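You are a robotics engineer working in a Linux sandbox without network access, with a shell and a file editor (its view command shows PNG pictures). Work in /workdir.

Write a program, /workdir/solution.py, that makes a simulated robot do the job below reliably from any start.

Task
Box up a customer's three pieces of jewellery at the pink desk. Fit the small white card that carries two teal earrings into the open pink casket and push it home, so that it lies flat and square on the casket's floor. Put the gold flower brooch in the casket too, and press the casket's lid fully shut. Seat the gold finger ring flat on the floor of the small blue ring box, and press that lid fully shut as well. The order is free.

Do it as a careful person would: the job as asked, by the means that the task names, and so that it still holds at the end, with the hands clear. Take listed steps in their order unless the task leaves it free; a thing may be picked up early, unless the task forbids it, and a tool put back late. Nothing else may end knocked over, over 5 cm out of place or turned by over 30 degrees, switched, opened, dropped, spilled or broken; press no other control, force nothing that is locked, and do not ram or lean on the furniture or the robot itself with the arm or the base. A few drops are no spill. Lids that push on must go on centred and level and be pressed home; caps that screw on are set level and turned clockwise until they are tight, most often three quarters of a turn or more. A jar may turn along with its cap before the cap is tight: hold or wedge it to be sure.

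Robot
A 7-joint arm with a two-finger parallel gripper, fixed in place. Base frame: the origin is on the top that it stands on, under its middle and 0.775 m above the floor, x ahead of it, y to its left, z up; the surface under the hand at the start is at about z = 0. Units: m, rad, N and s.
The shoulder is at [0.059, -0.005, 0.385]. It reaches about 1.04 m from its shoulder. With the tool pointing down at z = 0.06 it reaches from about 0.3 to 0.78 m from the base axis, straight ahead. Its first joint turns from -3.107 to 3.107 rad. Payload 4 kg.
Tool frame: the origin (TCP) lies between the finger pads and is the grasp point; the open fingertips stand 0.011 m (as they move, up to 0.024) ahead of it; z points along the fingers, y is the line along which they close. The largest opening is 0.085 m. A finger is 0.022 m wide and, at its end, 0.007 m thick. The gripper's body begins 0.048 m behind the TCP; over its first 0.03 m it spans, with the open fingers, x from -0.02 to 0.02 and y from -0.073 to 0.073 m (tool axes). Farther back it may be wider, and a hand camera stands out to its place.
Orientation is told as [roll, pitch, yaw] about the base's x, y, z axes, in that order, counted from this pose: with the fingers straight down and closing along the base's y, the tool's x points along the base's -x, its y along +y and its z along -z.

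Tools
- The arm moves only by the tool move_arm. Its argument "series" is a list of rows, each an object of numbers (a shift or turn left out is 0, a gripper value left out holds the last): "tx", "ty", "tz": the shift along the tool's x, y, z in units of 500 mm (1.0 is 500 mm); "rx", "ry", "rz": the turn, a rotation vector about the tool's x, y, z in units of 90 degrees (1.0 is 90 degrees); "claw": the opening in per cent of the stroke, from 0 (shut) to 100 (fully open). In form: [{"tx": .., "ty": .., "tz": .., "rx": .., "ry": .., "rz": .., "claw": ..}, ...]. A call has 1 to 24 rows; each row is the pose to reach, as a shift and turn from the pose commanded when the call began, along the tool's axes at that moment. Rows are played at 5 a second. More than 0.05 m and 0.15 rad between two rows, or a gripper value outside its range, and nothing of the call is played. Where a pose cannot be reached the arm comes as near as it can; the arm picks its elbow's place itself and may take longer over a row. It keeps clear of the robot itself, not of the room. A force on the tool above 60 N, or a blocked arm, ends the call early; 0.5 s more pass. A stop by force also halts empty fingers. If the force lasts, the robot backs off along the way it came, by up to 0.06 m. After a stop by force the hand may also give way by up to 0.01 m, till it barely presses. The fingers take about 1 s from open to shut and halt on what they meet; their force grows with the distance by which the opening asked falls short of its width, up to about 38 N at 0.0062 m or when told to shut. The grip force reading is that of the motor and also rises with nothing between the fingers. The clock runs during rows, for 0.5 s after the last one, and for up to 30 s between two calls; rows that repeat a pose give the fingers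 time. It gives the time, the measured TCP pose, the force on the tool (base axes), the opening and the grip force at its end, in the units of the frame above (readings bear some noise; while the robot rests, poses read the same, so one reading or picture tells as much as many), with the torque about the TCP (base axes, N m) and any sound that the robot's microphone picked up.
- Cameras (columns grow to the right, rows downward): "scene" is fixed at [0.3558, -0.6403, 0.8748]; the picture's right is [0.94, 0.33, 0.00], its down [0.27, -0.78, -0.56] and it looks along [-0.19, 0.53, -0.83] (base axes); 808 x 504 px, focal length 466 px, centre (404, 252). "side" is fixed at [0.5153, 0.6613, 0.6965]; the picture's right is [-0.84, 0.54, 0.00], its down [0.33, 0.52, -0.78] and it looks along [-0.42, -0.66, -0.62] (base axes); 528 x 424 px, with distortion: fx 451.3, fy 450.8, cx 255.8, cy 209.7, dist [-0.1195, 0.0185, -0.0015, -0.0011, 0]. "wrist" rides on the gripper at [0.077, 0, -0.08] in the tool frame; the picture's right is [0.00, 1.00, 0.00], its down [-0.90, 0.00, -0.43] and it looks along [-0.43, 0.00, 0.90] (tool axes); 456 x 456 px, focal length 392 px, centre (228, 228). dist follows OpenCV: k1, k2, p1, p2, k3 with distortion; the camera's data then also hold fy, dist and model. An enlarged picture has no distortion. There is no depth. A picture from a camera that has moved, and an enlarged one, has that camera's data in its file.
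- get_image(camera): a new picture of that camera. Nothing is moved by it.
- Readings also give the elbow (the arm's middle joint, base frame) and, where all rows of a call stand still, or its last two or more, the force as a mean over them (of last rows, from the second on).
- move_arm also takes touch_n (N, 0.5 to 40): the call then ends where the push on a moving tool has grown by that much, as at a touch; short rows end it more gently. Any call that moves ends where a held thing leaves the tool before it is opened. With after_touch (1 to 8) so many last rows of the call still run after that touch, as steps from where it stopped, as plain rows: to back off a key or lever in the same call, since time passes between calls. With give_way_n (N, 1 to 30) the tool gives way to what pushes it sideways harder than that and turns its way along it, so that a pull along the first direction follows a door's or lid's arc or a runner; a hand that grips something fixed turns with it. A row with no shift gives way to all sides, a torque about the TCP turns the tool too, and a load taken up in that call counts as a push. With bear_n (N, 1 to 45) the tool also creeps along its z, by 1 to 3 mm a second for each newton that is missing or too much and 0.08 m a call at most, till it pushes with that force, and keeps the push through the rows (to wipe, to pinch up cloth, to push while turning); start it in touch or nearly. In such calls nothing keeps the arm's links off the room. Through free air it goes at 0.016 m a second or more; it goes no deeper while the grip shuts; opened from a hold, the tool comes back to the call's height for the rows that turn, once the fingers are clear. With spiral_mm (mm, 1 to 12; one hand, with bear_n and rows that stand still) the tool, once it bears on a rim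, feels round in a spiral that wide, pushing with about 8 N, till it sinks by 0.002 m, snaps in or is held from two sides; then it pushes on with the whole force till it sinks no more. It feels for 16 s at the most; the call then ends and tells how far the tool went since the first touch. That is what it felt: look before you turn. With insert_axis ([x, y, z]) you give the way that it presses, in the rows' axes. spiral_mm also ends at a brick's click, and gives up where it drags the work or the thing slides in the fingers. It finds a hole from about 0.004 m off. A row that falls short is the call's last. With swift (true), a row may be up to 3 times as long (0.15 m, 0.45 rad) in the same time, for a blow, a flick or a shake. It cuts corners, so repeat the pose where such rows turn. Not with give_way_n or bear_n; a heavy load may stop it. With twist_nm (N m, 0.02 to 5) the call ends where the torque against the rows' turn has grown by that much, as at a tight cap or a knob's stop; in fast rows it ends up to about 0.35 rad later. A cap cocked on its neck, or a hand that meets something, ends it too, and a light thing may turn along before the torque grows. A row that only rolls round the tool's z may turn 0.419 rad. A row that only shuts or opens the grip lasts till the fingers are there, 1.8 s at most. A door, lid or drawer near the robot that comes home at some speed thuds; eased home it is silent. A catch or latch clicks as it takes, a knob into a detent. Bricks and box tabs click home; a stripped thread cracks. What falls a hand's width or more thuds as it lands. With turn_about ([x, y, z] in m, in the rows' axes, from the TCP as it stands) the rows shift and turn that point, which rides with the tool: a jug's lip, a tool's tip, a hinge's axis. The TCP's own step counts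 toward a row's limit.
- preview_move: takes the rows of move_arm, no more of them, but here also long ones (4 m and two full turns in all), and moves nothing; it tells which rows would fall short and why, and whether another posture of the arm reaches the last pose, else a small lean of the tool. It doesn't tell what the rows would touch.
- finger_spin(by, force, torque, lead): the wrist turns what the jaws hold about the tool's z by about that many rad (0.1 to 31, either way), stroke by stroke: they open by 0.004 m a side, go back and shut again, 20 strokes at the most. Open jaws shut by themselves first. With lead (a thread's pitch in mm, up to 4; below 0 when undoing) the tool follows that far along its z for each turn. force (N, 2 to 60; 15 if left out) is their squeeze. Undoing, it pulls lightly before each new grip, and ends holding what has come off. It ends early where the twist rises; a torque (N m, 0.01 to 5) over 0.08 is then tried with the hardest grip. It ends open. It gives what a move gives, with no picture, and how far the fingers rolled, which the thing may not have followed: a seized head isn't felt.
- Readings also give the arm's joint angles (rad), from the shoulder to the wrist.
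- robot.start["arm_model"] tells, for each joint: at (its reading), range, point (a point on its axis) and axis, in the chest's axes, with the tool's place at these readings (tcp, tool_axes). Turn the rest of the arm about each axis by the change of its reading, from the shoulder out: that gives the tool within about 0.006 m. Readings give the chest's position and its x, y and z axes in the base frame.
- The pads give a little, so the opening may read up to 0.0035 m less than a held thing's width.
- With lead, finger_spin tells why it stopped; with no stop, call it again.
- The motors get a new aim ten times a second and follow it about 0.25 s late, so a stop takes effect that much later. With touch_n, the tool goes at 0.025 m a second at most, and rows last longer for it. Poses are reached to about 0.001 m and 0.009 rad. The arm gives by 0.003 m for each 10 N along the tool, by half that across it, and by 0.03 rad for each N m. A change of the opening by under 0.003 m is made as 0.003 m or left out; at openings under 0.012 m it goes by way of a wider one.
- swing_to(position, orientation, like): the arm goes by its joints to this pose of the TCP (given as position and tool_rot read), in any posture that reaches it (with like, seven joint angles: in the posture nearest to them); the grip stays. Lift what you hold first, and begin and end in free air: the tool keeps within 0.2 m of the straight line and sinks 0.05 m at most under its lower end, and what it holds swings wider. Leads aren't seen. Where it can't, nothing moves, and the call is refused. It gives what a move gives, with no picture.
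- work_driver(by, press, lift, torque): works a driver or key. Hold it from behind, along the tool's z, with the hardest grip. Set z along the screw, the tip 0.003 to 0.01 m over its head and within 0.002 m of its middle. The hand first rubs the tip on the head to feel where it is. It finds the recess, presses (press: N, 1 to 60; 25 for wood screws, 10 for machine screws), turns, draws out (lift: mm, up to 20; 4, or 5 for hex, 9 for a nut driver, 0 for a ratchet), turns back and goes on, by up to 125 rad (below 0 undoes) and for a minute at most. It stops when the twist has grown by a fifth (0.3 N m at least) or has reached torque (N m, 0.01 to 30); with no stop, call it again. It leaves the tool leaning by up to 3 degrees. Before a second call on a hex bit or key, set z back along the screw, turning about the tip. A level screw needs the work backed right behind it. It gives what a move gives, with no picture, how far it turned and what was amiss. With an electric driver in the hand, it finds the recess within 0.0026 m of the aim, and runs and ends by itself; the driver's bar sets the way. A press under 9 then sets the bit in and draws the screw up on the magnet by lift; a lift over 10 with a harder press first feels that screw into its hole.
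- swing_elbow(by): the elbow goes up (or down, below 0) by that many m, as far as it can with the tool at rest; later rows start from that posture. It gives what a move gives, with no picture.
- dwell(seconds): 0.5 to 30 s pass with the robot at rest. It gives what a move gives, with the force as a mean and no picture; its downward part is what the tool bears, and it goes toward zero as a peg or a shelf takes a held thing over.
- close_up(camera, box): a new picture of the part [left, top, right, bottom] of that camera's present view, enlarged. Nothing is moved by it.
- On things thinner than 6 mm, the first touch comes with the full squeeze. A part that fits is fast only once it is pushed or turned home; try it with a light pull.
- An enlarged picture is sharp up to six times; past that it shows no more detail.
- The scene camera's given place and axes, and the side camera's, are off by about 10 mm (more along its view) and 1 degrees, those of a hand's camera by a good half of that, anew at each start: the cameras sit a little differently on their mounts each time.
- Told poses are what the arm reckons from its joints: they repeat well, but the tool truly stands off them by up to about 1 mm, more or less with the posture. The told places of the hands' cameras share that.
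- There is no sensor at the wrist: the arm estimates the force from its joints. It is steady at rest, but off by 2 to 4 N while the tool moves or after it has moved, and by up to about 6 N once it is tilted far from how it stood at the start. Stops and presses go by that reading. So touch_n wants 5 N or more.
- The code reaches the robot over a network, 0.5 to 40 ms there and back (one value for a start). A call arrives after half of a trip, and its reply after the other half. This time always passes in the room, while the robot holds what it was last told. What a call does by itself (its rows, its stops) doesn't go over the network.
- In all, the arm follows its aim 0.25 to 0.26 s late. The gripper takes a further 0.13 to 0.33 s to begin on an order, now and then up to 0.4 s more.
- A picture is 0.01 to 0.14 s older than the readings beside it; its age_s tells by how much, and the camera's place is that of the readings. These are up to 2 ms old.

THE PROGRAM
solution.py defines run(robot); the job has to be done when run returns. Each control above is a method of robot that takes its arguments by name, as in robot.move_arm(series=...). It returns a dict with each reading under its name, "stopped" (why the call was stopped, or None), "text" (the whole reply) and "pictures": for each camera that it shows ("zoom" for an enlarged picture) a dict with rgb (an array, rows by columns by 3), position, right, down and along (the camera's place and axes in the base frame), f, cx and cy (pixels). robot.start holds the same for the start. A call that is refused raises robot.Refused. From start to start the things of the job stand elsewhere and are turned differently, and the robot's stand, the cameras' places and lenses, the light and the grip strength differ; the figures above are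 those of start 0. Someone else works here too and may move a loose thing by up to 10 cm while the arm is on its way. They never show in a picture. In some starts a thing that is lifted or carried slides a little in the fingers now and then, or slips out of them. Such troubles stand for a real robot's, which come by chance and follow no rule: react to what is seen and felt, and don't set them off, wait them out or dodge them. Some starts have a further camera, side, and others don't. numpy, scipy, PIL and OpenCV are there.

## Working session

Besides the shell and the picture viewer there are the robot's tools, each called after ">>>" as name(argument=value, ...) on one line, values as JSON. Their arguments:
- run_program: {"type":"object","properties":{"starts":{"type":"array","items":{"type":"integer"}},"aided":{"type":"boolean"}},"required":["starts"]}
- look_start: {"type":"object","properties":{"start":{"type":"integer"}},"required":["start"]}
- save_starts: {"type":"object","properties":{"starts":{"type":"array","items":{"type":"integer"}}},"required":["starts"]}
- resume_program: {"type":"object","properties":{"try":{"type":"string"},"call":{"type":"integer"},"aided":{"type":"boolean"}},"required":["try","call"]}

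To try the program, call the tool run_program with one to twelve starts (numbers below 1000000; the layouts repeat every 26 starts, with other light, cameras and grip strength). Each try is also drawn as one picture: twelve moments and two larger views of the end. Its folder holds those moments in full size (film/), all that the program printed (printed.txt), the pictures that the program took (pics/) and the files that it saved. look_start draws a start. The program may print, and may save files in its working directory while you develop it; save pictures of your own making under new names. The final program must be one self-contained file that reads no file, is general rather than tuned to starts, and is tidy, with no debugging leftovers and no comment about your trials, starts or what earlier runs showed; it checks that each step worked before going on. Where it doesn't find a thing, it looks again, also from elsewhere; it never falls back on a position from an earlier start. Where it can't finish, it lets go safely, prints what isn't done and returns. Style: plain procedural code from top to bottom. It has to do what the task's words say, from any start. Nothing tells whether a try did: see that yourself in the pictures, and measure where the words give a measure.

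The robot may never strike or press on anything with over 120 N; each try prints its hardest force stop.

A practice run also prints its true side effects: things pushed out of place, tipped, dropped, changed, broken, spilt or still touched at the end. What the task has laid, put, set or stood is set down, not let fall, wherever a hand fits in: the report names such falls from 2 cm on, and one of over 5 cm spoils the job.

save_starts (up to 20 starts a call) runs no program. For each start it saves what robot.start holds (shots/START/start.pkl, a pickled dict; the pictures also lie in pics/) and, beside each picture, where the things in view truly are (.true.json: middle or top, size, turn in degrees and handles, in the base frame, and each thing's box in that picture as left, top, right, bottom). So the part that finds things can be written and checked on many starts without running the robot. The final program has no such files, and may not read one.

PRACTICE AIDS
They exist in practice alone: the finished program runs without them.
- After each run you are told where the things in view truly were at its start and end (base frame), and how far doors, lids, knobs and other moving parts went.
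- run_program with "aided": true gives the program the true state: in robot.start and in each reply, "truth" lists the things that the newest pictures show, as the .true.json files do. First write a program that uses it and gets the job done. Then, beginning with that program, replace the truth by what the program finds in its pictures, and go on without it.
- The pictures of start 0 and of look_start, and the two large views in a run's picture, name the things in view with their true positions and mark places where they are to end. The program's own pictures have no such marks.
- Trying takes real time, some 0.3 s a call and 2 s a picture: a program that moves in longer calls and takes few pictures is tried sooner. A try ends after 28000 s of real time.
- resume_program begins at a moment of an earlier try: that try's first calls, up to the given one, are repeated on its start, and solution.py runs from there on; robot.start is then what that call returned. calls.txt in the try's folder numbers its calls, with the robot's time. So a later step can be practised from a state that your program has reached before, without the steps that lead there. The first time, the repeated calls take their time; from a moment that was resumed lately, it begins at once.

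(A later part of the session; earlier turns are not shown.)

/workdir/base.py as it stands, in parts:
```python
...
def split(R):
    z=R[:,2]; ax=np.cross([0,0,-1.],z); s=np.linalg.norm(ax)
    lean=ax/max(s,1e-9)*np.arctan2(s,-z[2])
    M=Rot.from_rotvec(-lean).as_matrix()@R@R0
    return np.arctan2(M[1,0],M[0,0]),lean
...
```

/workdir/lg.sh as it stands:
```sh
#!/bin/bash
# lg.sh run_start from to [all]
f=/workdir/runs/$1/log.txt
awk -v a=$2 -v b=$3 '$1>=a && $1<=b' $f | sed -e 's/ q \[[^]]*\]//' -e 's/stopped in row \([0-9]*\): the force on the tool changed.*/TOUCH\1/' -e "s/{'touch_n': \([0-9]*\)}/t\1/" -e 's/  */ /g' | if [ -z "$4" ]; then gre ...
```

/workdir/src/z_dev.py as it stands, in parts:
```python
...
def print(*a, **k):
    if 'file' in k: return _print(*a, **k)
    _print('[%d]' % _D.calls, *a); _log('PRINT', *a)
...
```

```bash
cd /workdir; ./lg.sh 032_start23 20 110 | cut -c1-170; echo ......; ./lg.sh 032_start23 918 952 | cut -c1-170; echo .....; ./lg.sh 032_start23 1046 1100 | cut -c1-170
```

```text
 20 21.6 scan ring box score 1.28 [0.1922 0.4031 0.7854] err [1.2 0.1 0. ] z0.012
 20 21.6 edges ring box crisp 0.98 moved [-0.1 0.2 0.1] err [1.1 0.3 0.1] z0.012
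 20 21.6 >> find casket
 20 21.6 choose 0.08 own 0.00 crowd [0.] head 150 pitch 15 roll -0 r 0.266 az 54 tw 96
 23 26.5 scan casket score 1.49 [0.0995 0.2829 2.3562] err [ 0.5 -0.1 0. ] z0.024
 23 26.5 edges casket crisp 0.88 moved [ 0.1 -0.1 0.1] err [ 0.6 -0.2 0.1] z0.024
 23 26.5 >> find ring
 23 26.5 choose 0.01 own 0.00 crowd [0.] head 150 pitch 15 roll -0 r 0.247 az 38 tw 112
 26 29.0 scan ring score 1.78 [0.1392 0.2173 0. ] err [ 0.2 -0.7 -70. ] z0.003
 26 29.0 >> find brooch
 26 29.0 choose 0.16 own 0.12 crowd [0.] head 195 pitch 25 roll -0 r 0.306 az 76 tw 119
 29 33.6 swin 0 {'by': 0.3} [0.0201 0.2674 0.2498] w 0.0703 F [-0.9 2.4 -1.7] 
 32 34.4 scan brooch score 0.97 [-0.0839 0.2384 0. ] err [ 1.1 -0.6 -50. ] z0.005
 32 34.4 >> find card
 32 34.4 choose 0.00 own 0.00 crowd [0.] head 135 pitch 15 roll -0 r 0.392 az 22 tw 113
 35 40.4 scan card score 1.08 [0.3303 0.2381 0.5236] err [ 0.3 -1.9 3. ] z0.005
 35 40.4 edges card crisp 0.97 moved [ 0.6 1.4 -2.6] err [ 0.9 -0.5 0.4] z0.005
 35 40.4 >> make_room ring
 35 40.4 >> pick ring
 35 40.4 choose 2.83 own 2.73 crowd [0. 0.] head 170 pitch 20 roll -0 r 0.271 az 47 tw 123
 36 40.4 preview every row is in reach
 40 49.6 scan ring score 1.75 [0.14 0.2173 0. ] err [ 1. -0.7 -70. ] z0.003
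 47 59.9 PRINT pack: the ring slipped out of the fingers
 47 59.9 >> back_off
 49 63.8 >> find ring
 49 63.8 choose 0.01 own 0.00 crowd [0.] head 150 pitch 15 roll -0 r 0.251 az 37 tw 113
 53 66.5 scan ring score 1.55 [0.1459 0.2072 0. ] err [ 0.9 -0.8 -114. ] z0.003
 53 66.5 >> make_room ring
 53 66.5 >> pick ring
 53 66.5 choose 2.73 own 2.60 crowd [0. 0.] head 20 pitch -15 roll -0 r 0.284 az 56 tw -36
 54 66.5 preview every row is in reach
 58 78.1 scan ring score 1.62 [0.1463 0.2072 0. ] err [ 1.3 -0.8 -114. ] z0.003
 64 89.0 >> place ring
 64 89.0 choose 4.72 own 0.00 crowd [0. 0. 0.72] head 225 pitch -15 roll -0 r 0.355 az 78 tw 147
 65 89.0 preview every row is in reach
 65 89.0 >> unwind
 67 92.2 swin 0 {'by': 0.3} [0.2767 0.2947 0.2601] w 0.0241 F [ 0.7 5.3 -1.7] 
 71 106.5 PRINT pack: the ring slipped out of the fingers
 71 106.5 >> back_off
 71 106.5 >> find ring
 71 106.5 choose 0.01 own 0.00 crowd [0.] head 165 pitch 15 roll -0 r 0.450 az 52 tw 113
 75 109.4 scan ring score 0.17 [0.2085 0.372 0. ] err [ -4.5 -12. 41. ] z0.011
 75 109.4 choose 0.01 own 0.00 crowd [0.] head 165 pitch 15 roll -0 r 0.337 az 62 tw 103
 78 111.1 scan ring score 0.29 [0.0764 0.3251 0. ] err [-136.6 -58.9 41. ] z0.011
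 78 111.1 choose 1.15 own 1.15 crowd [0.] head 182 pitch 5 roll 25 r 0.448 az 83 tw 98
 82 113.5 scan ring score 0.21 [0.0844 0.2111 0. ] err [-128.6 -172.9 41. ] z0.011
 82 113.5 choose 0.00 own 0.00 crowd [0.] head 135 pitch 15 roll -0 r 0.306 az 32 tw 103
 85 116.1 scan ring score 0.07 [0.2462 0.2743 0. ] err [ 33.2 -109.7 41. ] z0.011
 85 116.1 choose 0.17 own 0.12 crowd [0.] head 135 pitch 5 roll -0 r 0.387 az 84 tw 51
 89 119.7 scan ring score 0.49 [0.0612 0.4023 0. ] err [-151.8 18.3 41. ] z0.011
 89 119.7 choose 0.21 own 0.20 crowd [0.] head 108 pitch 15 roll 12 r 0.377 az 35 tw 72
 92 122.1 scan ring score 0.06 [0.2252 0.2971 0. ] err [ 12.2 -86.9 41. ] z0.011
 92 122.1 choose 0.03 own 0.00 crowd [0.] head 120 pitch 15 roll -0 r 0.318 az 13 tw 107
 97 125.7 scan ring score 0.08 [0.317 0.2062 0. ] err [ 104. -177.8 41. ] z0.011
 97 125.7 choose 0.44 own 0.35 crowd [0.] head 210 pitch 5 roll -0 r 0.327 az 85 tw 125
102 130.7 scan ring score 0.60 [0.055 0.2934 0. ] err [-158. -90.6 41. ] z0.011
102 130.7 choose 0.24 own 0.19 crowd [0.] head 135 pitch 5 roll -0 r 0.403 az 70 tw 65
105 133.6 scan ring score 0.15 [0.1717 0.4077 0. ] err [-41.3 23.7 41. ] z0.011
105 133.6 choose 0.54 own 0.52 crowd [0.] head 91 pitch 5 roll 12 r 0.431 az 59 tw 32
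108 135.8 scan ring score 0.16 [0.1745 0.4025 0. ] err [-38.5 18.5 41. ] z0.011
108 135.8 choose 0.69 own 0.63 crowd [0.] head 147 pitch 15 roll -12 r 0.282 az 44 tw 104
......
918 1042.8 scan ring score 0.40 [-0.154 0.3874 0. ] err [-367. 3.4 41. ] z0.011
918 1042.8 PRINT pack: the ring was not found
918 1042.8 >> back_off
918 1042.8 >> make_room brooch
918 1042.8 way_out [-0.0175 0.0303 0. ]
918 1042.8 >> drag brooch
918 1042.8 choose 31.99 own 1.12 crowd [0.51 5.13 0. 0. ] head 45 pitch -35 roll -0 r 0.425 az 91 tw -46
919 1042.8 preview would fall short: row 1 (row 1: the arm would meet the robot's body; short by 0.005 m and 0.035 rad; no clear posture reaches the last pose from here;
919 1042.8 choose 32.58 own 1.12 crowd [0.26 5.21 0. 0. ] head 225 pitch 35 roll -0 r 0.425 az 91 tw 134
920 1042.8 preview would fall short: row 1 (row 1: the arm would meet the robot's body; short by 0.009 m and 0.035 rad; no clear posture reaches the last pose from here;
920 1042.8 choose 46.16 own 0.82 crowd [0.49 7.54 0. 0. ] head 45 pitch -30 roll -0 r 0.405 az 94 tw -49
921 1042.8 preview would fall short: row 1 (row 1: the arm would meet the robot's body; short by 0.009 m and 0.07 rad; no clear posture reaches the last pose from here; 
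921 1042.8 choose 47.35 own 1.20 crowd [0.76 7.66 0. 0. ] head 225 pitch 30 roll -0 r 0.405 az 94 tw 131
922 1042.8 preview would fall short: row 1 (row 1: the arm would meet the robot's body; short by 0.015 m and 0.052 rad; no clear posture reaches the last pose from here;
922 1042.8 choose 50.59 own 1.49 crowd [0.75 8.16 0.78 0.4 ] head 210 pitch 35 roll -0 r 0.381 az 85 tw 125
923 1042.8 preview would fall short: row 1 (row 1: the arm would meet the robot's body; short by 0.028 m and 0.087 rad; no clear posture reaches the last pose from here;
923 1042.8 choose 53.39 own 4.12 crowd [3.13 8.19 0.79 3.14] head 30 pitch -35 roll -0 r 0.381 az 85 tw -55
924 1042.8 preview would fall short: row 1 (row 1: the arm would meet the robot's body; short by 0.018 m and 0.157 rad; no clear posture reaches the last pose from here;
924 1042.8 choose 54.46 own 1.20 crowd [0.92 8.86 1.56 0. ] head 210 pitch 30 roll -0 r 0.365 az 89 tw 121
925 1042.8 preview would fall short: row 1 (row 1: the arm would meet the robot's body; short by 0.031 m and 0.087 rad; no clear posture reaches the last pose from here;
925 1042.8 choose 54.98 own 0.82 crowd [1.57 9.01 5.11 2.21] head 15 pitch -30 roll -0 r 0.319 az 86 tw -71
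926 1042.8 preview would fall short: row 1 (row 1: the arm would meet the robot's body; short by 0.035 m and 0.332 rad; no clear posture reaches the last pose from here)
926 1042.8 choose 56.15 own 1.95 crowd [1.61 9.03 4.99 0. ] head 195 pitch 30 roll -0 r 0.319 az 86 tw 109
927 1042.8 preview would fall short: row 1 (row 1: the arm would meet the robot's body; short by 0.04 m and 0.07 rad; no clear posture reaches the last pose from here)
927 1042.8 choose 56.77 own 1.70 crowd [1.88 9.17 2.39 0. ] head 210 pitch 25 roll -0 r 0.350 az 94 tw 116
928 1042.8 preview would fall short: row 1 (row 1: the arm would meet the robot's body; short by 0.034 m and 0.087 rad; no clear posture reaches the last pose from here;
928 1042.8 choose 57.11 own 3.82 crowd [2.91 8.86 1.57 1.06] head 30 pitch -30 roll -0 r 0.365 az 89 tw -59
929 1042.8 preview would fall short: row 1 (row 1: the arm would meet the robot's body; short by 0.022 m and 0.192 rad; no clear posture reaches the last pose from here;
929 1042.8 choose 57.88 own 1.12 crowd [2.31 8.41 4.41 2.59] head 15 pitch -35 roll -0 r 0.330 az 81 tw -66
930 1042.8 preview would fall short: row 1 (row 1: the arm would meet the robot's body; short by 0.033 m and 0.297 rad; no clear posture reaches the last pose from here)
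930 1042.8 choose 58.18 own 1.49 crowd [2.32 8.35 4.3 0.77] head 195 pitch 35 roll -0 r 0.330 az 81 tw 114
931 1042.8 preview would fall short: row 1 (row 1: the arm would meet the robot's body; short by 0.038 m and 0.087 rad; no clear posture reaches the last pose from here)
931 1042.8 choose 58.59 own 3.57 crowd [1.71 9.15 2.4 1.05] head 30 pitch -25 roll -0 r 0.350 az 94 tw -64
932 1042.8 preview would fall short: row 1 (row 1: the arm would meet the robot's body; short by 0.026 m and 0.227 rad; no clear posture reaches the last pose from here;
932 1042.8 choose 61.45 own 0.57 crowd [2.02 9.37 4.91 1.74] head 15 pitch -25 roll -0 r 0.310 az 91 tw -76
933 1042.8 preview would fall short: row 1 (row 1: the arm would meet the robot's body; short by 0.037 m and 0.349 rad; no clear posture reaches the last pose from here)
933 1042.8 choose 63.16 own 1.70 crowd [4.86 9.45 4.79 0.07] head 195 pitch 25 roll -0 r 0.310 az 91 tw 104
934 1042.8 preview would fall short: row 1 (row 1: the arm would meet the robot's body; short by 0.041 m and 0.07 rad; no clear posture reaches the last pose from here)
934 1042.8 choose none
934 1042.8 PRINT pack: no way of holding the hand is within reach
934 1042.8 >> back_off
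934 1042.8 >> make_room brooch
934 1042.8 way_out [-0.0175 0.0303 0. ]
934 1042.8 >> drag brooch
934 1042.8 choose 31.99 own 1.12 crowd [0.51 5.13 0. 0. ] head 45 pitch -35 roll -0 r 0.425 az 91 tw -46
935 1042.8 preview would fall short: row 1 (row 1: the arm would meet the robot's body; short by 0.005 m and 0.035 rad; no clear posture reaches the last pose from here;
935 1042.8 choose 32.58 own 1.12 crowd [0.26 5.21 0. 0. ] head 225 pitch 35 roll -0 r 0.425 az 91 tw 134
936 1042.8 preview would fall short: row 1 (row 1: the arm would meet the robot's body; short by 0.009 m and 0.035 rad; no clear posture reaches the last pose from here;
936 1042.8 choose 46.16 own 0.82 crowd [0.49 7.54 0. 0. ] head 45 pitch -30 roll -0 r 0.405 az 94 tw -49
937 1042.8 preview would fall short: row 1 (row 1: the arm would meet the robot's body; short by 0.009 m and 0.07 rad; no clear posture reaches the last pose from here; 
937 1042.8 choose 47.35 own 1.20 crowd [0.76 7.66 0. 0. ] head 225 pitch 30 roll -0 r 0.405 az 94 tw 131
938 1042.8 preview would fall short: row 1 (row 1: the arm would meet the robot's body; short by 0.015 m and 0.052 rad; no clear posture reaches the last pose from here;
938 1042.8 choose 50.59 own 1.49 crowd [0.75 8.16 0.78 0.4 ] head 210 pitch 35 roll -0 r 0.381 az 85 tw 125
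939 1042.8 preview would fall short: row 1 (row 1: the arm would meet the robot's body; short by 0.028 m and 0.087 rad; no clear posture reaches the last pose from here;
939 1042.8 choose 53.39 own 4.12 crowd [3.13 8.19 0.79 3.14] head 30 pitch -35 roll -0 r 0.381 az 85 tw -55
940 1042.8 preview would fall short: row 1 (row 1: the arm would meet the robot's body; short by 0.018 m and 0.157 rad; no clear posture reaches the last pose from here;
940 1042.8 choose 54.46 own 1.20 crowd [0.92 8.86 1.56 0. ] head 210 pitch 30 roll -0 r 0.365 az 89 tw 121
941 1042.8 preview would fall short: row 1 (row 1: the arm would meet the robot's body; short by 0.031 m and 0.087 rad; no clear posture reaches the last pose from here;
941 1042.8 choose 54.98 own 0.82 crowd [1.57 9.01 5.11 2.21] head 15 pitch -30 roll -0 r 0.319 az 86 tw -71
942 1042.8 preview would fall short: row 1 (row 1: the arm would meet the robot's body; short by 0.035 m and 0.332 rad; no clear posture reaches the last pose from here)
942 1042.8 choose 56.15 own 1.95 crowd [1.61 9.03 4.99 0. ] head 195 pitch 30 roll -0 r 0.319 az 86 tw 109
943 1042.8 preview would fall short: row 1 (row 1: the arm would meet the robot's body; short by 0.04 m and 0.07 rad; no clear posture reaches the last pose from here)
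943 1042.8 choose 56.77 own 1.70 crowd [1.88 9.17 2.39 0. ] head 210 pitch 25 roll -0 r 0.350 az 94 tw 116
944 1042.8 preview would fall short: row 1 (row 1: the arm would meet the robot's body; short by 0.034 m and 0.087 rad; no clear posture reaches the last pose from here;
944 1042.8 choose 57.11 own 3.82 crowd [2.91 8.86 1.57 1.06] head 30 pitch -30 roll -0 r 0.365 az 89 tw -59
945 1042.8 preview would fall short: row 1 (row 1: the arm would meet the robot's body; short by 0.022 m and 0.192 rad; no clear posture reaches the last pose from here;
945 1042.8 choose 57.88 own 1.12 crowd [2.31 8.41 4.41 2.59] head 15 pitch -35 roll -0 r 0.330 az 81 tw -66
946 1042.8 preview would fall short: row 1 (row 1: the arm would meet the robot's body; short by 0.033 m and 0.297 rad; no clear posture reaches the last pose from here)
946 1042.8 choose 58.18 own 1.49 crowd [2.32 8.35 4.3 0.77] head 195 pitch 35 roll -0 r 0.330 az 81 tw 114
947 1042.8 preview would fall short: row 1 (row 1: the arm would meet the robot's body; short by 0.038 m and 0.087 rad; no clear posture reaches the last pose from here)
947 1042.8 choose 58.59 own 3.57 crowd [1.71 9.15 2.4 1.05] head 30 pitch -25 roll -0 r 0.350 az 94 tw -64
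948 1042.8 preview would fall short: row 1 (row 1: the arm would meet the robot's body; short by 0.026 m and 0.227 rad; no clear posture reaches the last pose from here;
948 1042.8 choose 61.45 own 0.57 crowd [2.02 9.37 4.91 1.74] head 15 pitch -25 roll -0 r 0.310 az 91 tw -76
949 1042.8 preview would fall short: row 1 (row 1: the arm would meet the robot's body; short by 0.037 m and 0.349 rad; no clear posture reaches the last pose from here)
949 1042.8 choose 63.16 own 1.70 crowd [4.86 9.45 4.79 0.07] head 195 pitch 25 roll -0 r 0.310 az 91 tw 104
950 1042.8 preview would fall short: row 1 (row 1: the arm would meet the robot's body; short by 0.041 m and 0.07 rad; no clear posture reaches the last pose from here)
950 1042.8 choose none
950 1042.8 PRINT pack: no way of holding the hand is within reach
950 1042.8 >> back_off
950 1042.8 >> make_room brooch
950 1042.8 way_out [-0.0175 0.0303 0. ]
950 1042.8 >> drag brooch
950 1042.8 choose 31.99 own 1.12 crowd [0.51 5.13 0. 0. ] head 45 pitch -35 roll -0 r 0.425 az 91 tw -46
951 1042.8 preview would fall short: row 1 (row 1: the arm would meet the robot's body; short by 0.005 m and 0.035 rad; no clear posture reaches the last pose from here;
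951 1042.8 choose 32.58 own 1.12 crowd [0.26 5.21 0. 0. ] head 225 pitch 35 roll -0 r 0.425 az 91 tw 134
952 1042.8 preview would fall short: row 1 (row 1: the arm would meet the robot's body; short by 0.009 m and 0.035 rad; no clear posture reaches the last pose from here;
952 1042.8 choose 46.16 own 0.82 crowd [0.49 7.54 0. 0. ] head 45 pitch -30 roll -0 r 0.405 az 94 tw -49
.....
1046 1042.8 preview would fall short: row 1 (row 1: the arm would meet the robot's body; short by 0.041 m and 0.07 rad; no clear posture reaches the last pose from here)
1046 1042.8 choose none
1046 1042.8 PRINT pack: no way of holding the hand is within reach
1046 1042.8 >> back_off
1046 1042.8 >> make_room card
1046 1042.8 >> pick card
1046 1042.8 choose 0.54 own 0.47 crowd [0. 0.] head 27 pitch -5 roll -0 r 0.381 az 41 tw -13
1047 1042.8 preview every row is in reach
1051 1084.5 scan card score 1.07 [0.3299 0.2395 0.4363] err [-0.1 -0.5 -2. ] z0.005
1051 1084.5 edges card crisp 0.84 moved [ 1. -0. 2.3] err [ 0.9 -0.5 0.3] z0.005
1057 1095.5 >> place card
1057 1095.5 choose 0.15 own 0.00 crowd [0. 0. 0.] head -45 pitch -5 roll -0 r 0.290 az 77 tw -122
1058 1095.5 preview every row is in reach
1060 1099.4 PRINT pack: the card slipped out of the fingers
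1060 1099.4 >> back_off
1062 1105.0 >> find card
1062 1105.0 choose 0.00 own 0.00 crowd [0.] head -0 pitch 15 roll -0 r 0.299 az 97 tw -97
1066 1109.8 scan card score 0.05 [0.1785 0.3171 2.5307] err [-16.5 -24.9 -20. ] z0.005
1066 1109.8 choose 0.21 own 0.19 crowd [0.] head -30 pitch 7 roll -0 r 0.262 az 85 tw -115
1068 1111.9 choose 0.18 own 0.18 crowd [0.] head -19 pitch 18 roll -11 r 0.513 az 95 tw -112
1071 1115.0 choose 0.13 own 0.12 crowd [0.] head -45 pitch 7 roll -0 r 0.309 az 61 tw -106
1074 1118.2 choose 0.01 own 0.00 crowd [0.] head -30 pitch 17 roll -0 r 0.435 az 82 tw -112
1076 1120.2 choose 0.19 own 0.00 crowd [0.] head 180 pitch 17 roll -0 r 0.253 az 71 tw 109
1079 1130.8 swin 0 {'by': 0.3} [0.05 0.2401 0.2613] w 0.0 F [-0.1 2.8 -2.5] 
1080 1130.8 choose 0.01 own 0.00 crowd [0.] head 180 pitch 17 roll -0 r 0.369 az 77 tw 103
1082 1133.3 choose 0.41 own 0.29 crowd [0.] head 126 pitch 28 roll 11 r 0.279 az -4 tw 127
1084 1137.0 choose 0.16 own 0.12 crowd [0.] head 165 pitch 7 roll -0 r 0.480 az 78 tw 87
1087 1142.5 choose 0.24 own 0.24 crowd [0.] head 79 pitch 18 roll 11 r 0.263 az -10 tw 86
1090 1147.9 choose 0.03 own 0.00 crowd [0.] head 105 pitch 17 roll -0 r 0.406 az 58 tw 47
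1094 1153.3 choose 0.13 own 0.12 crowd [0.] head 75 pitch 17 roll -0 r 0.283 az 21 tw 54
1096 1156.2 choose 0.00 own 0.00 crowd [0.] head 90 pitch 17 roll -0 r 0.371 az 36 tw 54
1098 1158.0 choose 3.44 own 3.29 crowd [0.] head 171 pitch 28 roll 11 r 0.261 az 42 tw 126
1100 1161.5 choose 0.14 own 0.12 crowd [0.] head 195 pitch 7 roll -0 r 0.491 az 92 tw 103
```

View /workdir/runs/032_start23/film.png

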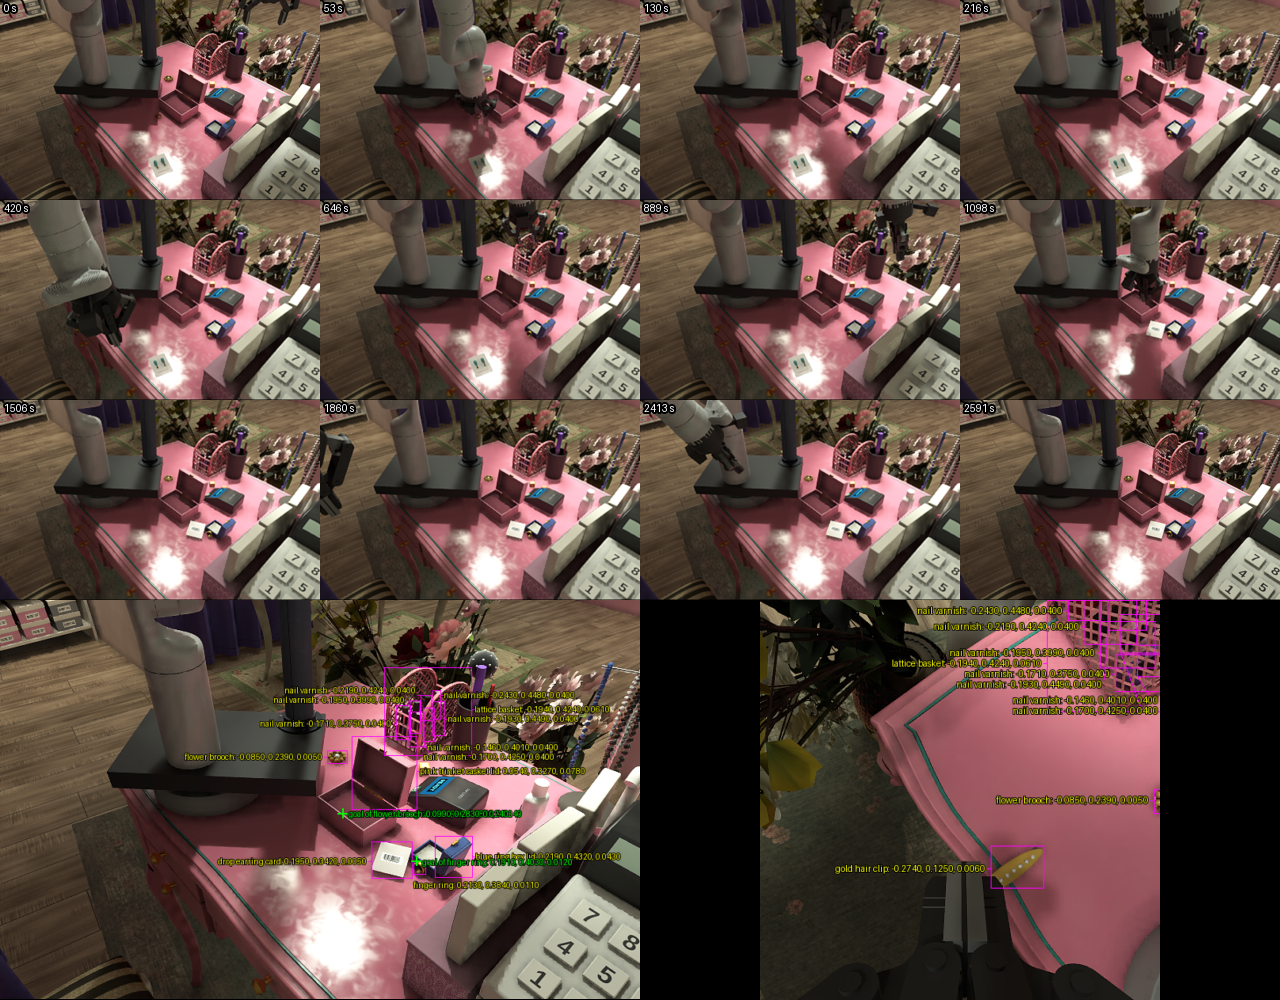

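```bash
cd /workdir && cat > slips.py <<'E'
import glob,re
for f in sorted(glob.glob('runs/0*/log.txt')):
    L=open(f).read().split('\n')
    for i,l in enumerate(L):
        m=re.search(r'PRINT.*the (\w+) slipped',l)
        if m:
            mv=[x for x in L[:i] if re.search(r' (move|swin|dwel) ',x)]
            # last moves
            out=[]
            for x in mv[-4:]:
                p=re.search(r'\[([-\d. e]+)\] w ([\d.]+)',x); out.append('%s z%.3f w%.0f'%(x.split()[2],float(p.group(1).split()[2]),1000*float(p.group(2))))
            nxt=next((x for x in L[i:] if 'scan '+m.group(1)+' score' in x),'')
            s=re.search(r'score ([\d.]+).*err \[(.*)\] z([\d.]+)',nxt)
            print(f[5:-8],l.split()[0],m.group(1),'|',' '.join(out[-3:]),'|',s and (s.group(1),' '.join(s.group(2).split()[:2]),s.group(3)))
E
python3 slips.py; ls runs | grep start23; ./lg.sh 032_start23 1055 1062 a | cut -c1-200;  grep -n "^ *6[0-9] \|^ *7[01] " runs/032_start23/log.txt | cut -c1-220
```

```text
010_start1 75 ring | move z0.104 w21 move z0.080 w0 dwel z0.080 w0 | ('1.71', '-0.9 0.1', '0.015')
010_start1 199 card | move z0.091 w30 move z0.106 w0 dwel z0.106 w0 | ('1.02', '1.9 0.', '0.005')
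010_start2 60 ring | move z0.030 w21 move z0.047 w0 dwel z0.048 w0 | ('0.05', '-19.2 -7.5', '0.003')
010_start2 102 ring | move z0.310 w21 move z0.188 w0 dwel z0.188 w0 | ('0.14', '13.3 -1.6', '0.003')
010_start2 133 ring | move z0.105 w23 move z0.055 w0 dwel z0.055 w0 | ('1.75', '-3.3 -0.3', '0.015')
010_start5 70 ring | move z0.311 w21 move z0.294 w0 dwel z0.293 w0 | None
011_start2 69 ring | move z0.107 w21 move z0.091 w0 dwel z0.091 w0 | ('1.83', '-3.6 -0.9', '0.015')
013_start4 164 card | move z0.091 w30 move z0.105 w0 dwel z0.105 w0 | ('0.07', '23.8 1.9', '0.005')
013_start8 89 ring | move z0.105 w24 move z0.268 w0 dwel z0.268 w0 | ('0.11', '-87.1 -25.7', '0.003')
013_start8 168 ring | move z0.101 w24 move z0.103 w0 dwel z0.103 w0 | ('0.11', '-13.1 29.2', '0.019')
013_start8 407 card | move z0.268 w30 move z0.134 w0 dwel z0.134 w0 | ('1.09', '-9.5 -4.1', '0.040')
015_start0 133 brooch | move z0.225 w39 move z0.224 w0 dwel z0.224 w0 | ('0.08', '7.2 -14.7', '0.005')
015_start16 127 brooch | move z0.024 w37 move z0.089 w2 dwel z0.089 w0 | ('0.89', '-1.7 -0.6', '0.005')
015_start16 181 card | move z0.091 w30 move z0.108 w0 dwel z0.108 w0 | ('0.22', '-0.3 5.1', '0.005')
015_start8 63 ring | move z0.091 w24 move z0.097 w0 dwel z0.097 w0 | ('0.29', '3.8 1.6', '0.003')
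016_start22 66 ring | move z0.026 w24 move z0.078 w0 dwel z0.078 w0 | ('1.78', '-0.1 -0.1', '0.003')
016_start23 54 ring | move z0.104 w24 move z0.090 w0 dwel z0.090 w0 | ('1.74', '1.9 -0.4', '0.015')
016_start24 89 ring | move z0.180 w21 move z0.179 w0 dwel z0.179 w0 | ('1.73', '1.5 -2.5', '0.015')
030_start110 90 ring | move z0.103 w21 move z0.047 w0 dwel z0.047 w0 | ('0.16', '3.9 28.6', '0.023')
030_start110 1218 brooch | move z0.089 w38 move z0.095 w0 dwel z0.095 w0 | ('1.01', '0.5 -0.4', '0.005')
032_start114 100 ring | move z0.090 w21 move z0.103 w0 dwel z0.103 w0 | ('0.25', '15. 27.4', '0.003')
032_start129 128 brooch | move z0.285 w37 move z0.284 w14 dwel z0.283 w0 | ('0.92', '0.5 1.1', '0.005')
032_start23 47 ring | move z0.029 w22 move z0.046 w0 dwel z0.046 w0 | ('1.55', '0.9 -0.8', '0.003')
032_start23 71 ring | move z0.150 w24 move z0.128 w0 dwel z0.128 w0 | ('0.17', '-4.5 -12.', '0.011')
032_start23 1060 card | move z0.091 w30 move z0.112 w0 dwel z0.112 w0 | ('0.05', '-16.5 -24.9', '0.005')
032_start9 75 ring | move z0.178 w21 move z0.179 w0 dwel z0.179 w0 | ('1.76', '-1.9 -0.2', '0.003')
010_start23
016_start23
030_start239
032_start23
1055 1091.7 move 1 [0.3244 0.2361 0.0274] w 0.0439 F [ 0.6 3.8 -1.7] 
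1056 1093.4 move 1 [0.3246 0.2363 0.0275] w 0.03 F [ 0.5 3.5 -1.6] 
1057 1095.5 move 7 [0.3292 0.2386 0.0915] w 0.03 F [-0.3 3.2 -2.6] 
1057 1095.5 >> place card
1057 1095.5 choose 0.15 own 0.00 crowd [0. 0. 0.] head -45 pitch -5 roll -0 r 0.290 az 77 tw -122
1058 1095.5 preview every row is in reach
1059 1098.3 move 14 [0.1519 0.3007 0.1117] w 0.0 F [ 0.9 2.4 -0.1] stopped in row 12: the held thing left the tool; the commanded pose is 
1060 1099.4 dwel 0 {'seconds': 0.6} [0.1519 0.3006 0.1117] w 0.0 F [ 1.4 3.4 -0.5] 
1060 1099.4 PRINT pack: the card slipped out of the fingers
1060 1099.4 >> back_off
1061 1100.9 move 4 t15 [0.1519 0.3015 0.1319] w 0.0 F [-1.8 4.3 -2.8] 
1062 1105.0 move 6 t15 [0.1542 0.2981 0.1813] w 0.0 F [ 0.7 2.6 -1.3] 
1062 1105.0 >> find card
1062 1105.0 choose 0.00 own 0.00 crowd [0.] head -0 pitch 15 roll -0 r 0.299 az 97 tw -97
73: 60  81.9     move 12 {'touch_n': 8} [0.1474 0.2079 0.0331] w 0.036 F [-0.2  2.3 -2.5] q [ 0.86  0.92 -0.13  2.38 -0.62  0.07  0.01]  
74: 61  85.0     move 13 {'touch_n': 6} [0.1468 0.2073 0.025 ] w 0.036 F [ 0.7  2.6 -2.3] q [ 0.86  0.95 -0.14  2.37 -0.61  0.05  0.02] stopped in row 13: the force on the tool changed by as much as was ask 
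75: 62  85.8     move 1  [0.1456 0.207  0.0269] w 0.036 F [-0.2  2.9 -3.5] q [ 0.86  0.94 -0.14  2.38 -0.62  0.06  0.01]  
76: 63  87.1     move 1  [0.1456 0.207  0.027 ] w 0.0241 F [-0.3  2.9 -2.9] q [ 0.86  0.94 -0.14  2.38 -0.62  0.06  0.01]  
77: 64  89.0     move 7  [0.1622 0.2124 0.0897] w 0.0241 F [-1.1  3.5 -2.7] q [ 0.96  0.72  0.05  2.36 -0.54  0.34 -0.04]  
78: 64  89.0 >> place ring
79: 64  89.0   choose 4.72 own 0.00 crowd [0.   0.   0.72] head 225 pitch -15 roll -0 r 0.355 az 78 tw 147
80: 65  89.0   preview every row is in reach
81: 65  89.0 >> unwind
82: 66  91.4     move 8  [0.2769 0.2948 0.26  ] w 0.0241 F [ 1.   5.8 -2.5] q [ 1.24  0.16  0.35  2.33 -0.23  0.33 -0.34]  
83: 67  92.2     swin 0 {'by': 0.3} [0.2767 0.2947 0.2601] w 0.0241 F [ 0.7  5.3 -1.7] q [ 1.24  0.16  0.35  2.33 -0.23  0.33 -0.34]  
84: 68  97.6     move 24  [0.254  0.3338 0.2048] w 0.0241 F [-1.3  3.7 -3.2] q [1.11 0.36 0.04 2.3  0.14 0.18 0.41]  
85: 69 103.0     move 24  [0.2236 0.3733 0.15  ] w 0.0241 F [0.6 4.  0.2] q [1.26 0.55 0.04 2.24 0.73 0.12 0.93]  
86: 70 105.4     move 20  [0.2089 0.3875 0.1276] w 0.0 F [-1.   4.1 -3.1] q [1.32 0.62 0.04 2.21 0.88 0.12 1.23] stopped in row 10: the held thing left the tool; the commanded pose is 
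87: 71 106.5     dwel 0 {'seconds': 0.6} [0.2089 0.3876 0.1276] w 0.0 F [-0.7  3.9 -3. ] q [1.32 0.62 0.04 2.21 0.88 0.12 1.23]  
88: 71 106.5 PRINT pack: the ring slipped out of the fingers
89: 71 106.5 >> back_off
90: 71 106.5 >> find ring
91: 71 106.5   choose 0.01 own 0.00 crowd [0.] head 165 pitch 15 roll -0 r 0.450 az 52 tw 113
```

```bash
cd /workdir
./lg.sh 016_start23 60 110 | grep -A14 "pick brooch" | cut -c1-170; echo; ./lg.sh 032_start109 36 112 a | grep -v preview | cut -c1-150
```

```text
 77 116.2 >> pick brooch
 77 116.2 choose 8.77 own 1.67 crowd [0.46 1.16] head 60 pitch -35 roll -0 r 0.400 az 97 tw -37
 82 129.7 scan brooch score 0.87 [-0.0834 0.2388 0. ] err [ 1.6 -0.2 -50. ] z0.005
 88 140.6 >> place brooch
 88 140.6 choose 0.69 own 0.15 crowd [0. 0. 0.09] head 15 pitch -35 roll -0 r 0.398 az 56 tw -42
 92 147.0 edges casket crisp 0.68 moved [ 0.7 -0.1 0.7] err [ 1.7 -0.3 0.2] z0.024
 98 158.5 >> lies_well brooch
 99 158.5 scan brooch score 1.05 [0.1015 0.2856 0. ] err [-0.5 -0.4 9. ] z0.029
100 158.5 edges casket crisp 0.69 moved [-0.5 -0.3 0.1] err [ 1.2 -0.6 0.3] z0.024
100 158.5 >> nudge_brooch
100 158.5 >> shove casket
100 158.5 choose 0.49 own 0.02 crowd [0. 0. 0.06 0. ] head -45 pitch 0 roll -5 r 0.304 az 80 tw -124
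105 167.4 scan brooch score 1.04 [0.1043 0.2848 0. ] err [ 2.3 -1.2 9. ] z0.029
106 167.4 edges casket crisp 0.71 moved [0. 0.1 0.2] err [ 1.3 -0.5 0.5] z0.024

 36 43.5 move 6 [-0.2451 -0.1223 0.3096] w 0.0703 F [0.7 0.7 0.6] 
 37 44.2 move 1 [-0.246 -0.1233 0.3094] w 0.0703 F [1.3 1. 1.3] 
 38 44.2 fix [-0.0054 0.0007 -0.0056 -0.007 -0.0007 0.0048]
 38 44.2 >> find ring box
 38 44.2 choose 0.00 own 0.00 crowd [0.] head -30 pitch 15 roll -0 r 0.260 az -28 tw -2
 39 53.2 move 22 [ 0.358 -0.1606 0.232 ] w 0.0703 F [-0.8 -0.4 1.3] 
 40 53.9 move 1 [ 0.3572 -0.1633 0.2333] w 0.0703 F [0.6 0.2 1.3] 
 42 53.9 scan ring box score 1.28 [ 0.4033 -0.1899 5.4978] err [0.3 1.1 0. ] z0.012
 42 53.9 edges ring box crisp 0.98 moved [ 0.1 0. -0. ] err [ 0.5 1.1 -0. ] z0.012
 42 53.9 >> find casket
 42 53.9 choose 0.10 own 0.00 crowd [0.] head 255 pitch 15 roll -0 r 0.260 az 7 tw -112
 43 60.9 move 12 [ 0.2986 -0.0463 0.2336] w 0.0703 F [0.9 0.1 1.3] 
 45 60.9 scan casket score 1.47 [ 0.284 -0.0994 0.7854] err [ 1. -0.4 0. ] z0.024
 45 60.9 edges casket crisp 0.86 moved [ 0.2 -0.3 -0.2] err [ 1.2 -0.6 -0.2] z0.024
 45 60.9 >> find ring
 45 60.9 choose 0.01 own 0.00 crowd [0.] head 240 pitch 15 roll -0 r 0.469 az -14 tw -106
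 46 63.8 move 1 [ 0.3003 -0.0378 0.2654] w 0.0703 F [-0.2 0.7 0.9] 
 47 65.7 move 7 [ 0.4792 -0.1768 0.2629] w 0.0703 F [1. 0.7 0. ] 
 48 66.5 move 1 [ 0.4752 -0.183 0.2337] w 0.0703 F [0.9 1. 1.6] 
 50 66.5 scan ring score 1.57 [ 0.4477 -0.2323 0. ] err [ 1.7 -1.3 -32. ] z0.003
 50 66.5 >> find brooch
 50 66.5 choose 0.09 own 0.00 crowd [0.] head -60 pitch 15 roll -0 r 0.253 az 64 tw -124
 51 71.2 move 18 [0.2104 0.1582 0.232 ] w 0.0703 F [1. 0.2 1. ] 
 53 71.2 scan brooch score 0.90 [0.238 0.1083 0. ] err [ 0. -0.7 -126. ] z0.005
 53 71.2 >> find card
 53 71.2 choose 0.02 own 0.00 crowd [0.] head 225 pitch 15 roll -0 r 0.301 az -30 tw -105
 54 80.0 move 13 [ 0.263 -0.2074 0.2335] w 0.0703 F [1.3 0.5 0.9] 
 56 80.0 scan card score 1.08 [ 0.2251 -0.2489 5.4978] err [-0.9 -0.9 0. ] z0.005
 56 80.0 edges card crisp 0.97 moved [ 1.5 -0.6 0. ] err [ 0.6 -1.5 0. ] z0.005
 56 80.0 >> shove ring box
 56 80.0 choose 6.86 own 0.32 crowd [0. 0.17 1.09 0. ] head 225 pitch -5 roll -0 r 0.371 az -33 tw -102
 58 82.0 move 4 [ 0.3914 -0.1957 0.2205] w 0.0703 F [-0.5 -1.4 0.7] 
 59 84.1 move 8 [ 0.3993 -0.1871 0.1039] w 0.0703 F [1.5 0.3 1.1] 
 60 85.8 move 1 [ 0.3995 -0.1872 0.104 ] w 0.0 F [1.4 0.1 1.1] 
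 61 85.8 edges ring box crisp 0.65 moved [-0.2 -1.8 0.1] err [ 0.3 -0.7 0.1] z0.012
 62 86.6 move 1 [ 0.3988 -0.1899 0.104 ] w 0.0 F [1.1 0.2 0.4] 
 63 90.5 move 17 t7 [ 0.3991 -0.1904 0.0391] w 0.0 F [0.8 0.1 1. ] 
 64 94.0 move 15 t8 [ 0.3671 -0.1586 0.039 ] w 0.0 F [ 0.7 -1.1 -0.2] 
 65 94.9 move 1 [ 0.3701 -0.1616 0.0391] w 0.0 F [ 1.4 -0.9 0.1] 
 66 96.8 move 7 [ 0.3692 -0.1612 0.1043] w 0.0 F [ 1.1 -0.5 0.1] 
 66 96.8 >> find ring box
 66 96.8 choose 0.00 own 0.00 crowd [0.] head 255 pitch 15 roll -0 r 0.357 az -6 tw -99
 67 98.0 move 3 [ 0.3625 -0.1675 0.2046] w 0.0 F [ 0.1 -0.5 0.3] 
 68 99.8 move 6 [ 0.3949 -0.1161 0.2333] w 0.0 F [0.5 0. 0.2] 
 70 99.8 scan ring box score 1.28 [ 0.3819 -0.1674 5.4978] err [ 1.9 -1.4 0. ] z0.012
 70 99.8 edges ring box crisp 0.97 moved [-0.1 0.1 0.1] err [ 1.9 -1.3 0.1] z0.012
 70 99.8 edges ring box crisp 0.98 moved [ 1.8 1.1 -0. ] err [ 1.7 -1.3 0.1] z0.012
 70 99.8 >> find ring
 70 99.8 choose 0.01 own 0.00 crowd [0.] head 240 pitch 15 roll -0 r 0.469 az -14 tw -106
 71 101.6 move 4 [ 0.4738 -0.1858 0.2326] w 0.0 F [0.7 1.4 1. ] 
 73 101.6 scan ring score 1.81 [ 0.4481 -0.2323 0. ] err [ 2.1 -1.3 -32. ] z0.003
 73 101.6 >> make_room ring
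 73 101.6 way_out [-0.055 0. 0. ]
 73 101.6 >> drag ring
 73 101.6 choose 8.93 own 0.82 crowd [1.25 1.35 0. 0. ] head 225 pitch -30 roll -0 r 0.418 az -62 tw -73
 75 108.8 move 9 [ 0.3625 -0.3177 0.2363] w 0.0 F [ 0.2 -1.2 -0.2] 
 76 111.7 move 11 [ 0.422 -0.2572 0.0892] w 0.0 F [-0.2 -1.6 -0.2] 
 77 111.7 scan ring score 1.62 [ 0.4453 -0.2343 0. ] err [ -0.7 -3.3 -32. ] z0.003
 78 112.5 move 1 [ 0.4197 -0.2618 0.0887] w 0.0 F [ 1.1 -1. 0.2] 
 79 115.2 move 14 t7 [ 0.4304 -0.2486 0.0612] w 0.0 F [-0.5 0.6 1.5] TOUCH11
 80 116.8 move 6 t7 [ 0.4306 -0.2491 0.0609] w 0.0 F [0. 0.7 2.5] TOUCH6
 81 117.6 move 1 [ 0.4306 -0.2495 0.061 ] w 0.0 F [-1.8 1.3 5.1] 
 82 122.9 move 24 t15 [ 0.3833 -0.2491 0.0593] w 0.0 F [ 2. -1.5 -0.1] 
 83 124.2 move 4 t15 [ 0.375 -0.2494 0.061 ] w 0.0 F [ 1.3 -1.1 0.3] 
 84 124.9 move 1 [ 0.3756 -0.2493 0.069 ] w 0.0 F [ 1.4 -1.3 0.5] 
 85 126.1 move 3 [ 0.3638 -0.2608 0.089 ] w 0.0 F [ 1. -1.4 0.4] 
 86 126.1 scan ring score 0.16 [ 0.3953 -0.2255 0. ] err [-50.7 5.5 -32. ] z0.003
 87 126.1 >> find ring
 87 126.1 choose 0.00 own 0.00 crowd [0.] head 270 pitch 15 roll -0 r 0.356 az -16 tw -74
 88 127.7 move 4 [ 0.3141 -0.3104 0.2094] w 0.0 F [-0.7 -0.7 -0.9] 
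 89 130.2 move 10 [ 0.401 -0.1802 0.2334] w 0.0 F [-0.1 -0.6 1.4] 
 91 130.2 scan ring score 0.20 [ 0.3993 -0.2215 0. ] err [-46.7 9.5 -32. ] z0.003
 91 130.2 choose 0.19 own 0.19 crowd [0.] head -78 pitch 15 roll -12 r 0.470 az -9 tw -67
 92 131.7 move 3 [ 0.4828 -0.1662 0.2276] w 0.0 F [0.3 0.2 1.5] 
 94 131.7 scan ring score 1.68 [ 0.4473 -0.2307 0. ] err [ 1.3 0.3 -32. ] z0.003
 94 131.7 dragged [-0.055 0. 0. ] now [ 0.4473 -0.2307 0. ] true (array([ 0.446 , -0.231 , 0.5585]), 0.003, 0) box (array([ 0.38 , -0.166 , -0.7854]),
 94 131.7 way_out [-0.055 0. 0. ]
 94 131.7 >> drag ring
 94 131.7 choose 8.84 own 1.12 crowd [1.21 1.28 0. 0. ] head 225 pitch -35 roll -0 r 0.425 az -66 tw -69
 96 139.9 move 13 [ 0.3502 -0.3287 0.2201] w 0.0 F [ 1.3 -1.7 -0.2] 
 97 142.6 move 11 [ 0.4164 -0.2609 0.0848] w 0.0 F [ 0.8 -1.4 -1.1] 
 98 142.6 scan ring score 1.47 [ 0.4453 -0.2331 0. ] err [ -0.7 -2.1 -32. ] z0.003
 99 143.4 move 1 [ 0.414 -0.2646 0.0862] w 0.0 F [ 0.3 -1.5 0. ] 
100 146.0 move 14 t7 [ 0.4263 -0.2529 0.0613] w 0.0 F [0.8 0.1 3.1] TOUCH11
101 147.6 move 5 t7 [ 0.4267 -0.2516 0.0605] w 0.0 F [-0.3 -0.5 2. ] TOUCH5
102 148.7 move 6 t7 [ 0.4263 -0.2516 0.0607] w 0.0 F [ 0.2 -1.7 1.4] TOUCH3
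103 150.2 move 6 t7 [ 0.4272 -0.2518 0.0606] w 0.0 F [ 0.4 -0.7 2.5] TOUCH5
104 151.0 move 1 [ 0.4267 -0.2519 0.0608] w 0.0 F [-0.6 -1.2 6.7] 
105 156.3 move 24 t15 [ 0.3797 -0.2516 0.0591] w 0.0 F [ 0.7 -1.3 -0.3] 
106 157.6 move 4 t15 [ 0.3714 -0.252 0.0604] w 0.0 F [ 1.8 -2.8 -0.1] 
107 158.3 move 1 [ 0.3718 -0.2518 0.0688] w 0.0 F [ 0.9 -2.6 -1. ] 
108 159.4 move 3 [ 0.3588 -0.2641 0.0849] w 0.0 F [ 1. -2. -0.5] 
109 159.4 scan ring score 0.18 [ 0.3941 -0.2263 0. ] err [-51.9 4.7 -32. ] z0.003
110 159.4 >> find ring
110 159.4 choose 0.00 own 0.00 crowd [0.] head 270 pitch 15 roll -0 r 0.356 az -16 tw -74
111 161.1 move 5 [ 0.2941 -0.3293 0.2175] w 0.0 F [ 0. -1.7 0.2] 
112 163.8 move 11 [ 0.4018 -0.1788 0.2328] w 0.0 F [0.7 0.5 0.6] 
```

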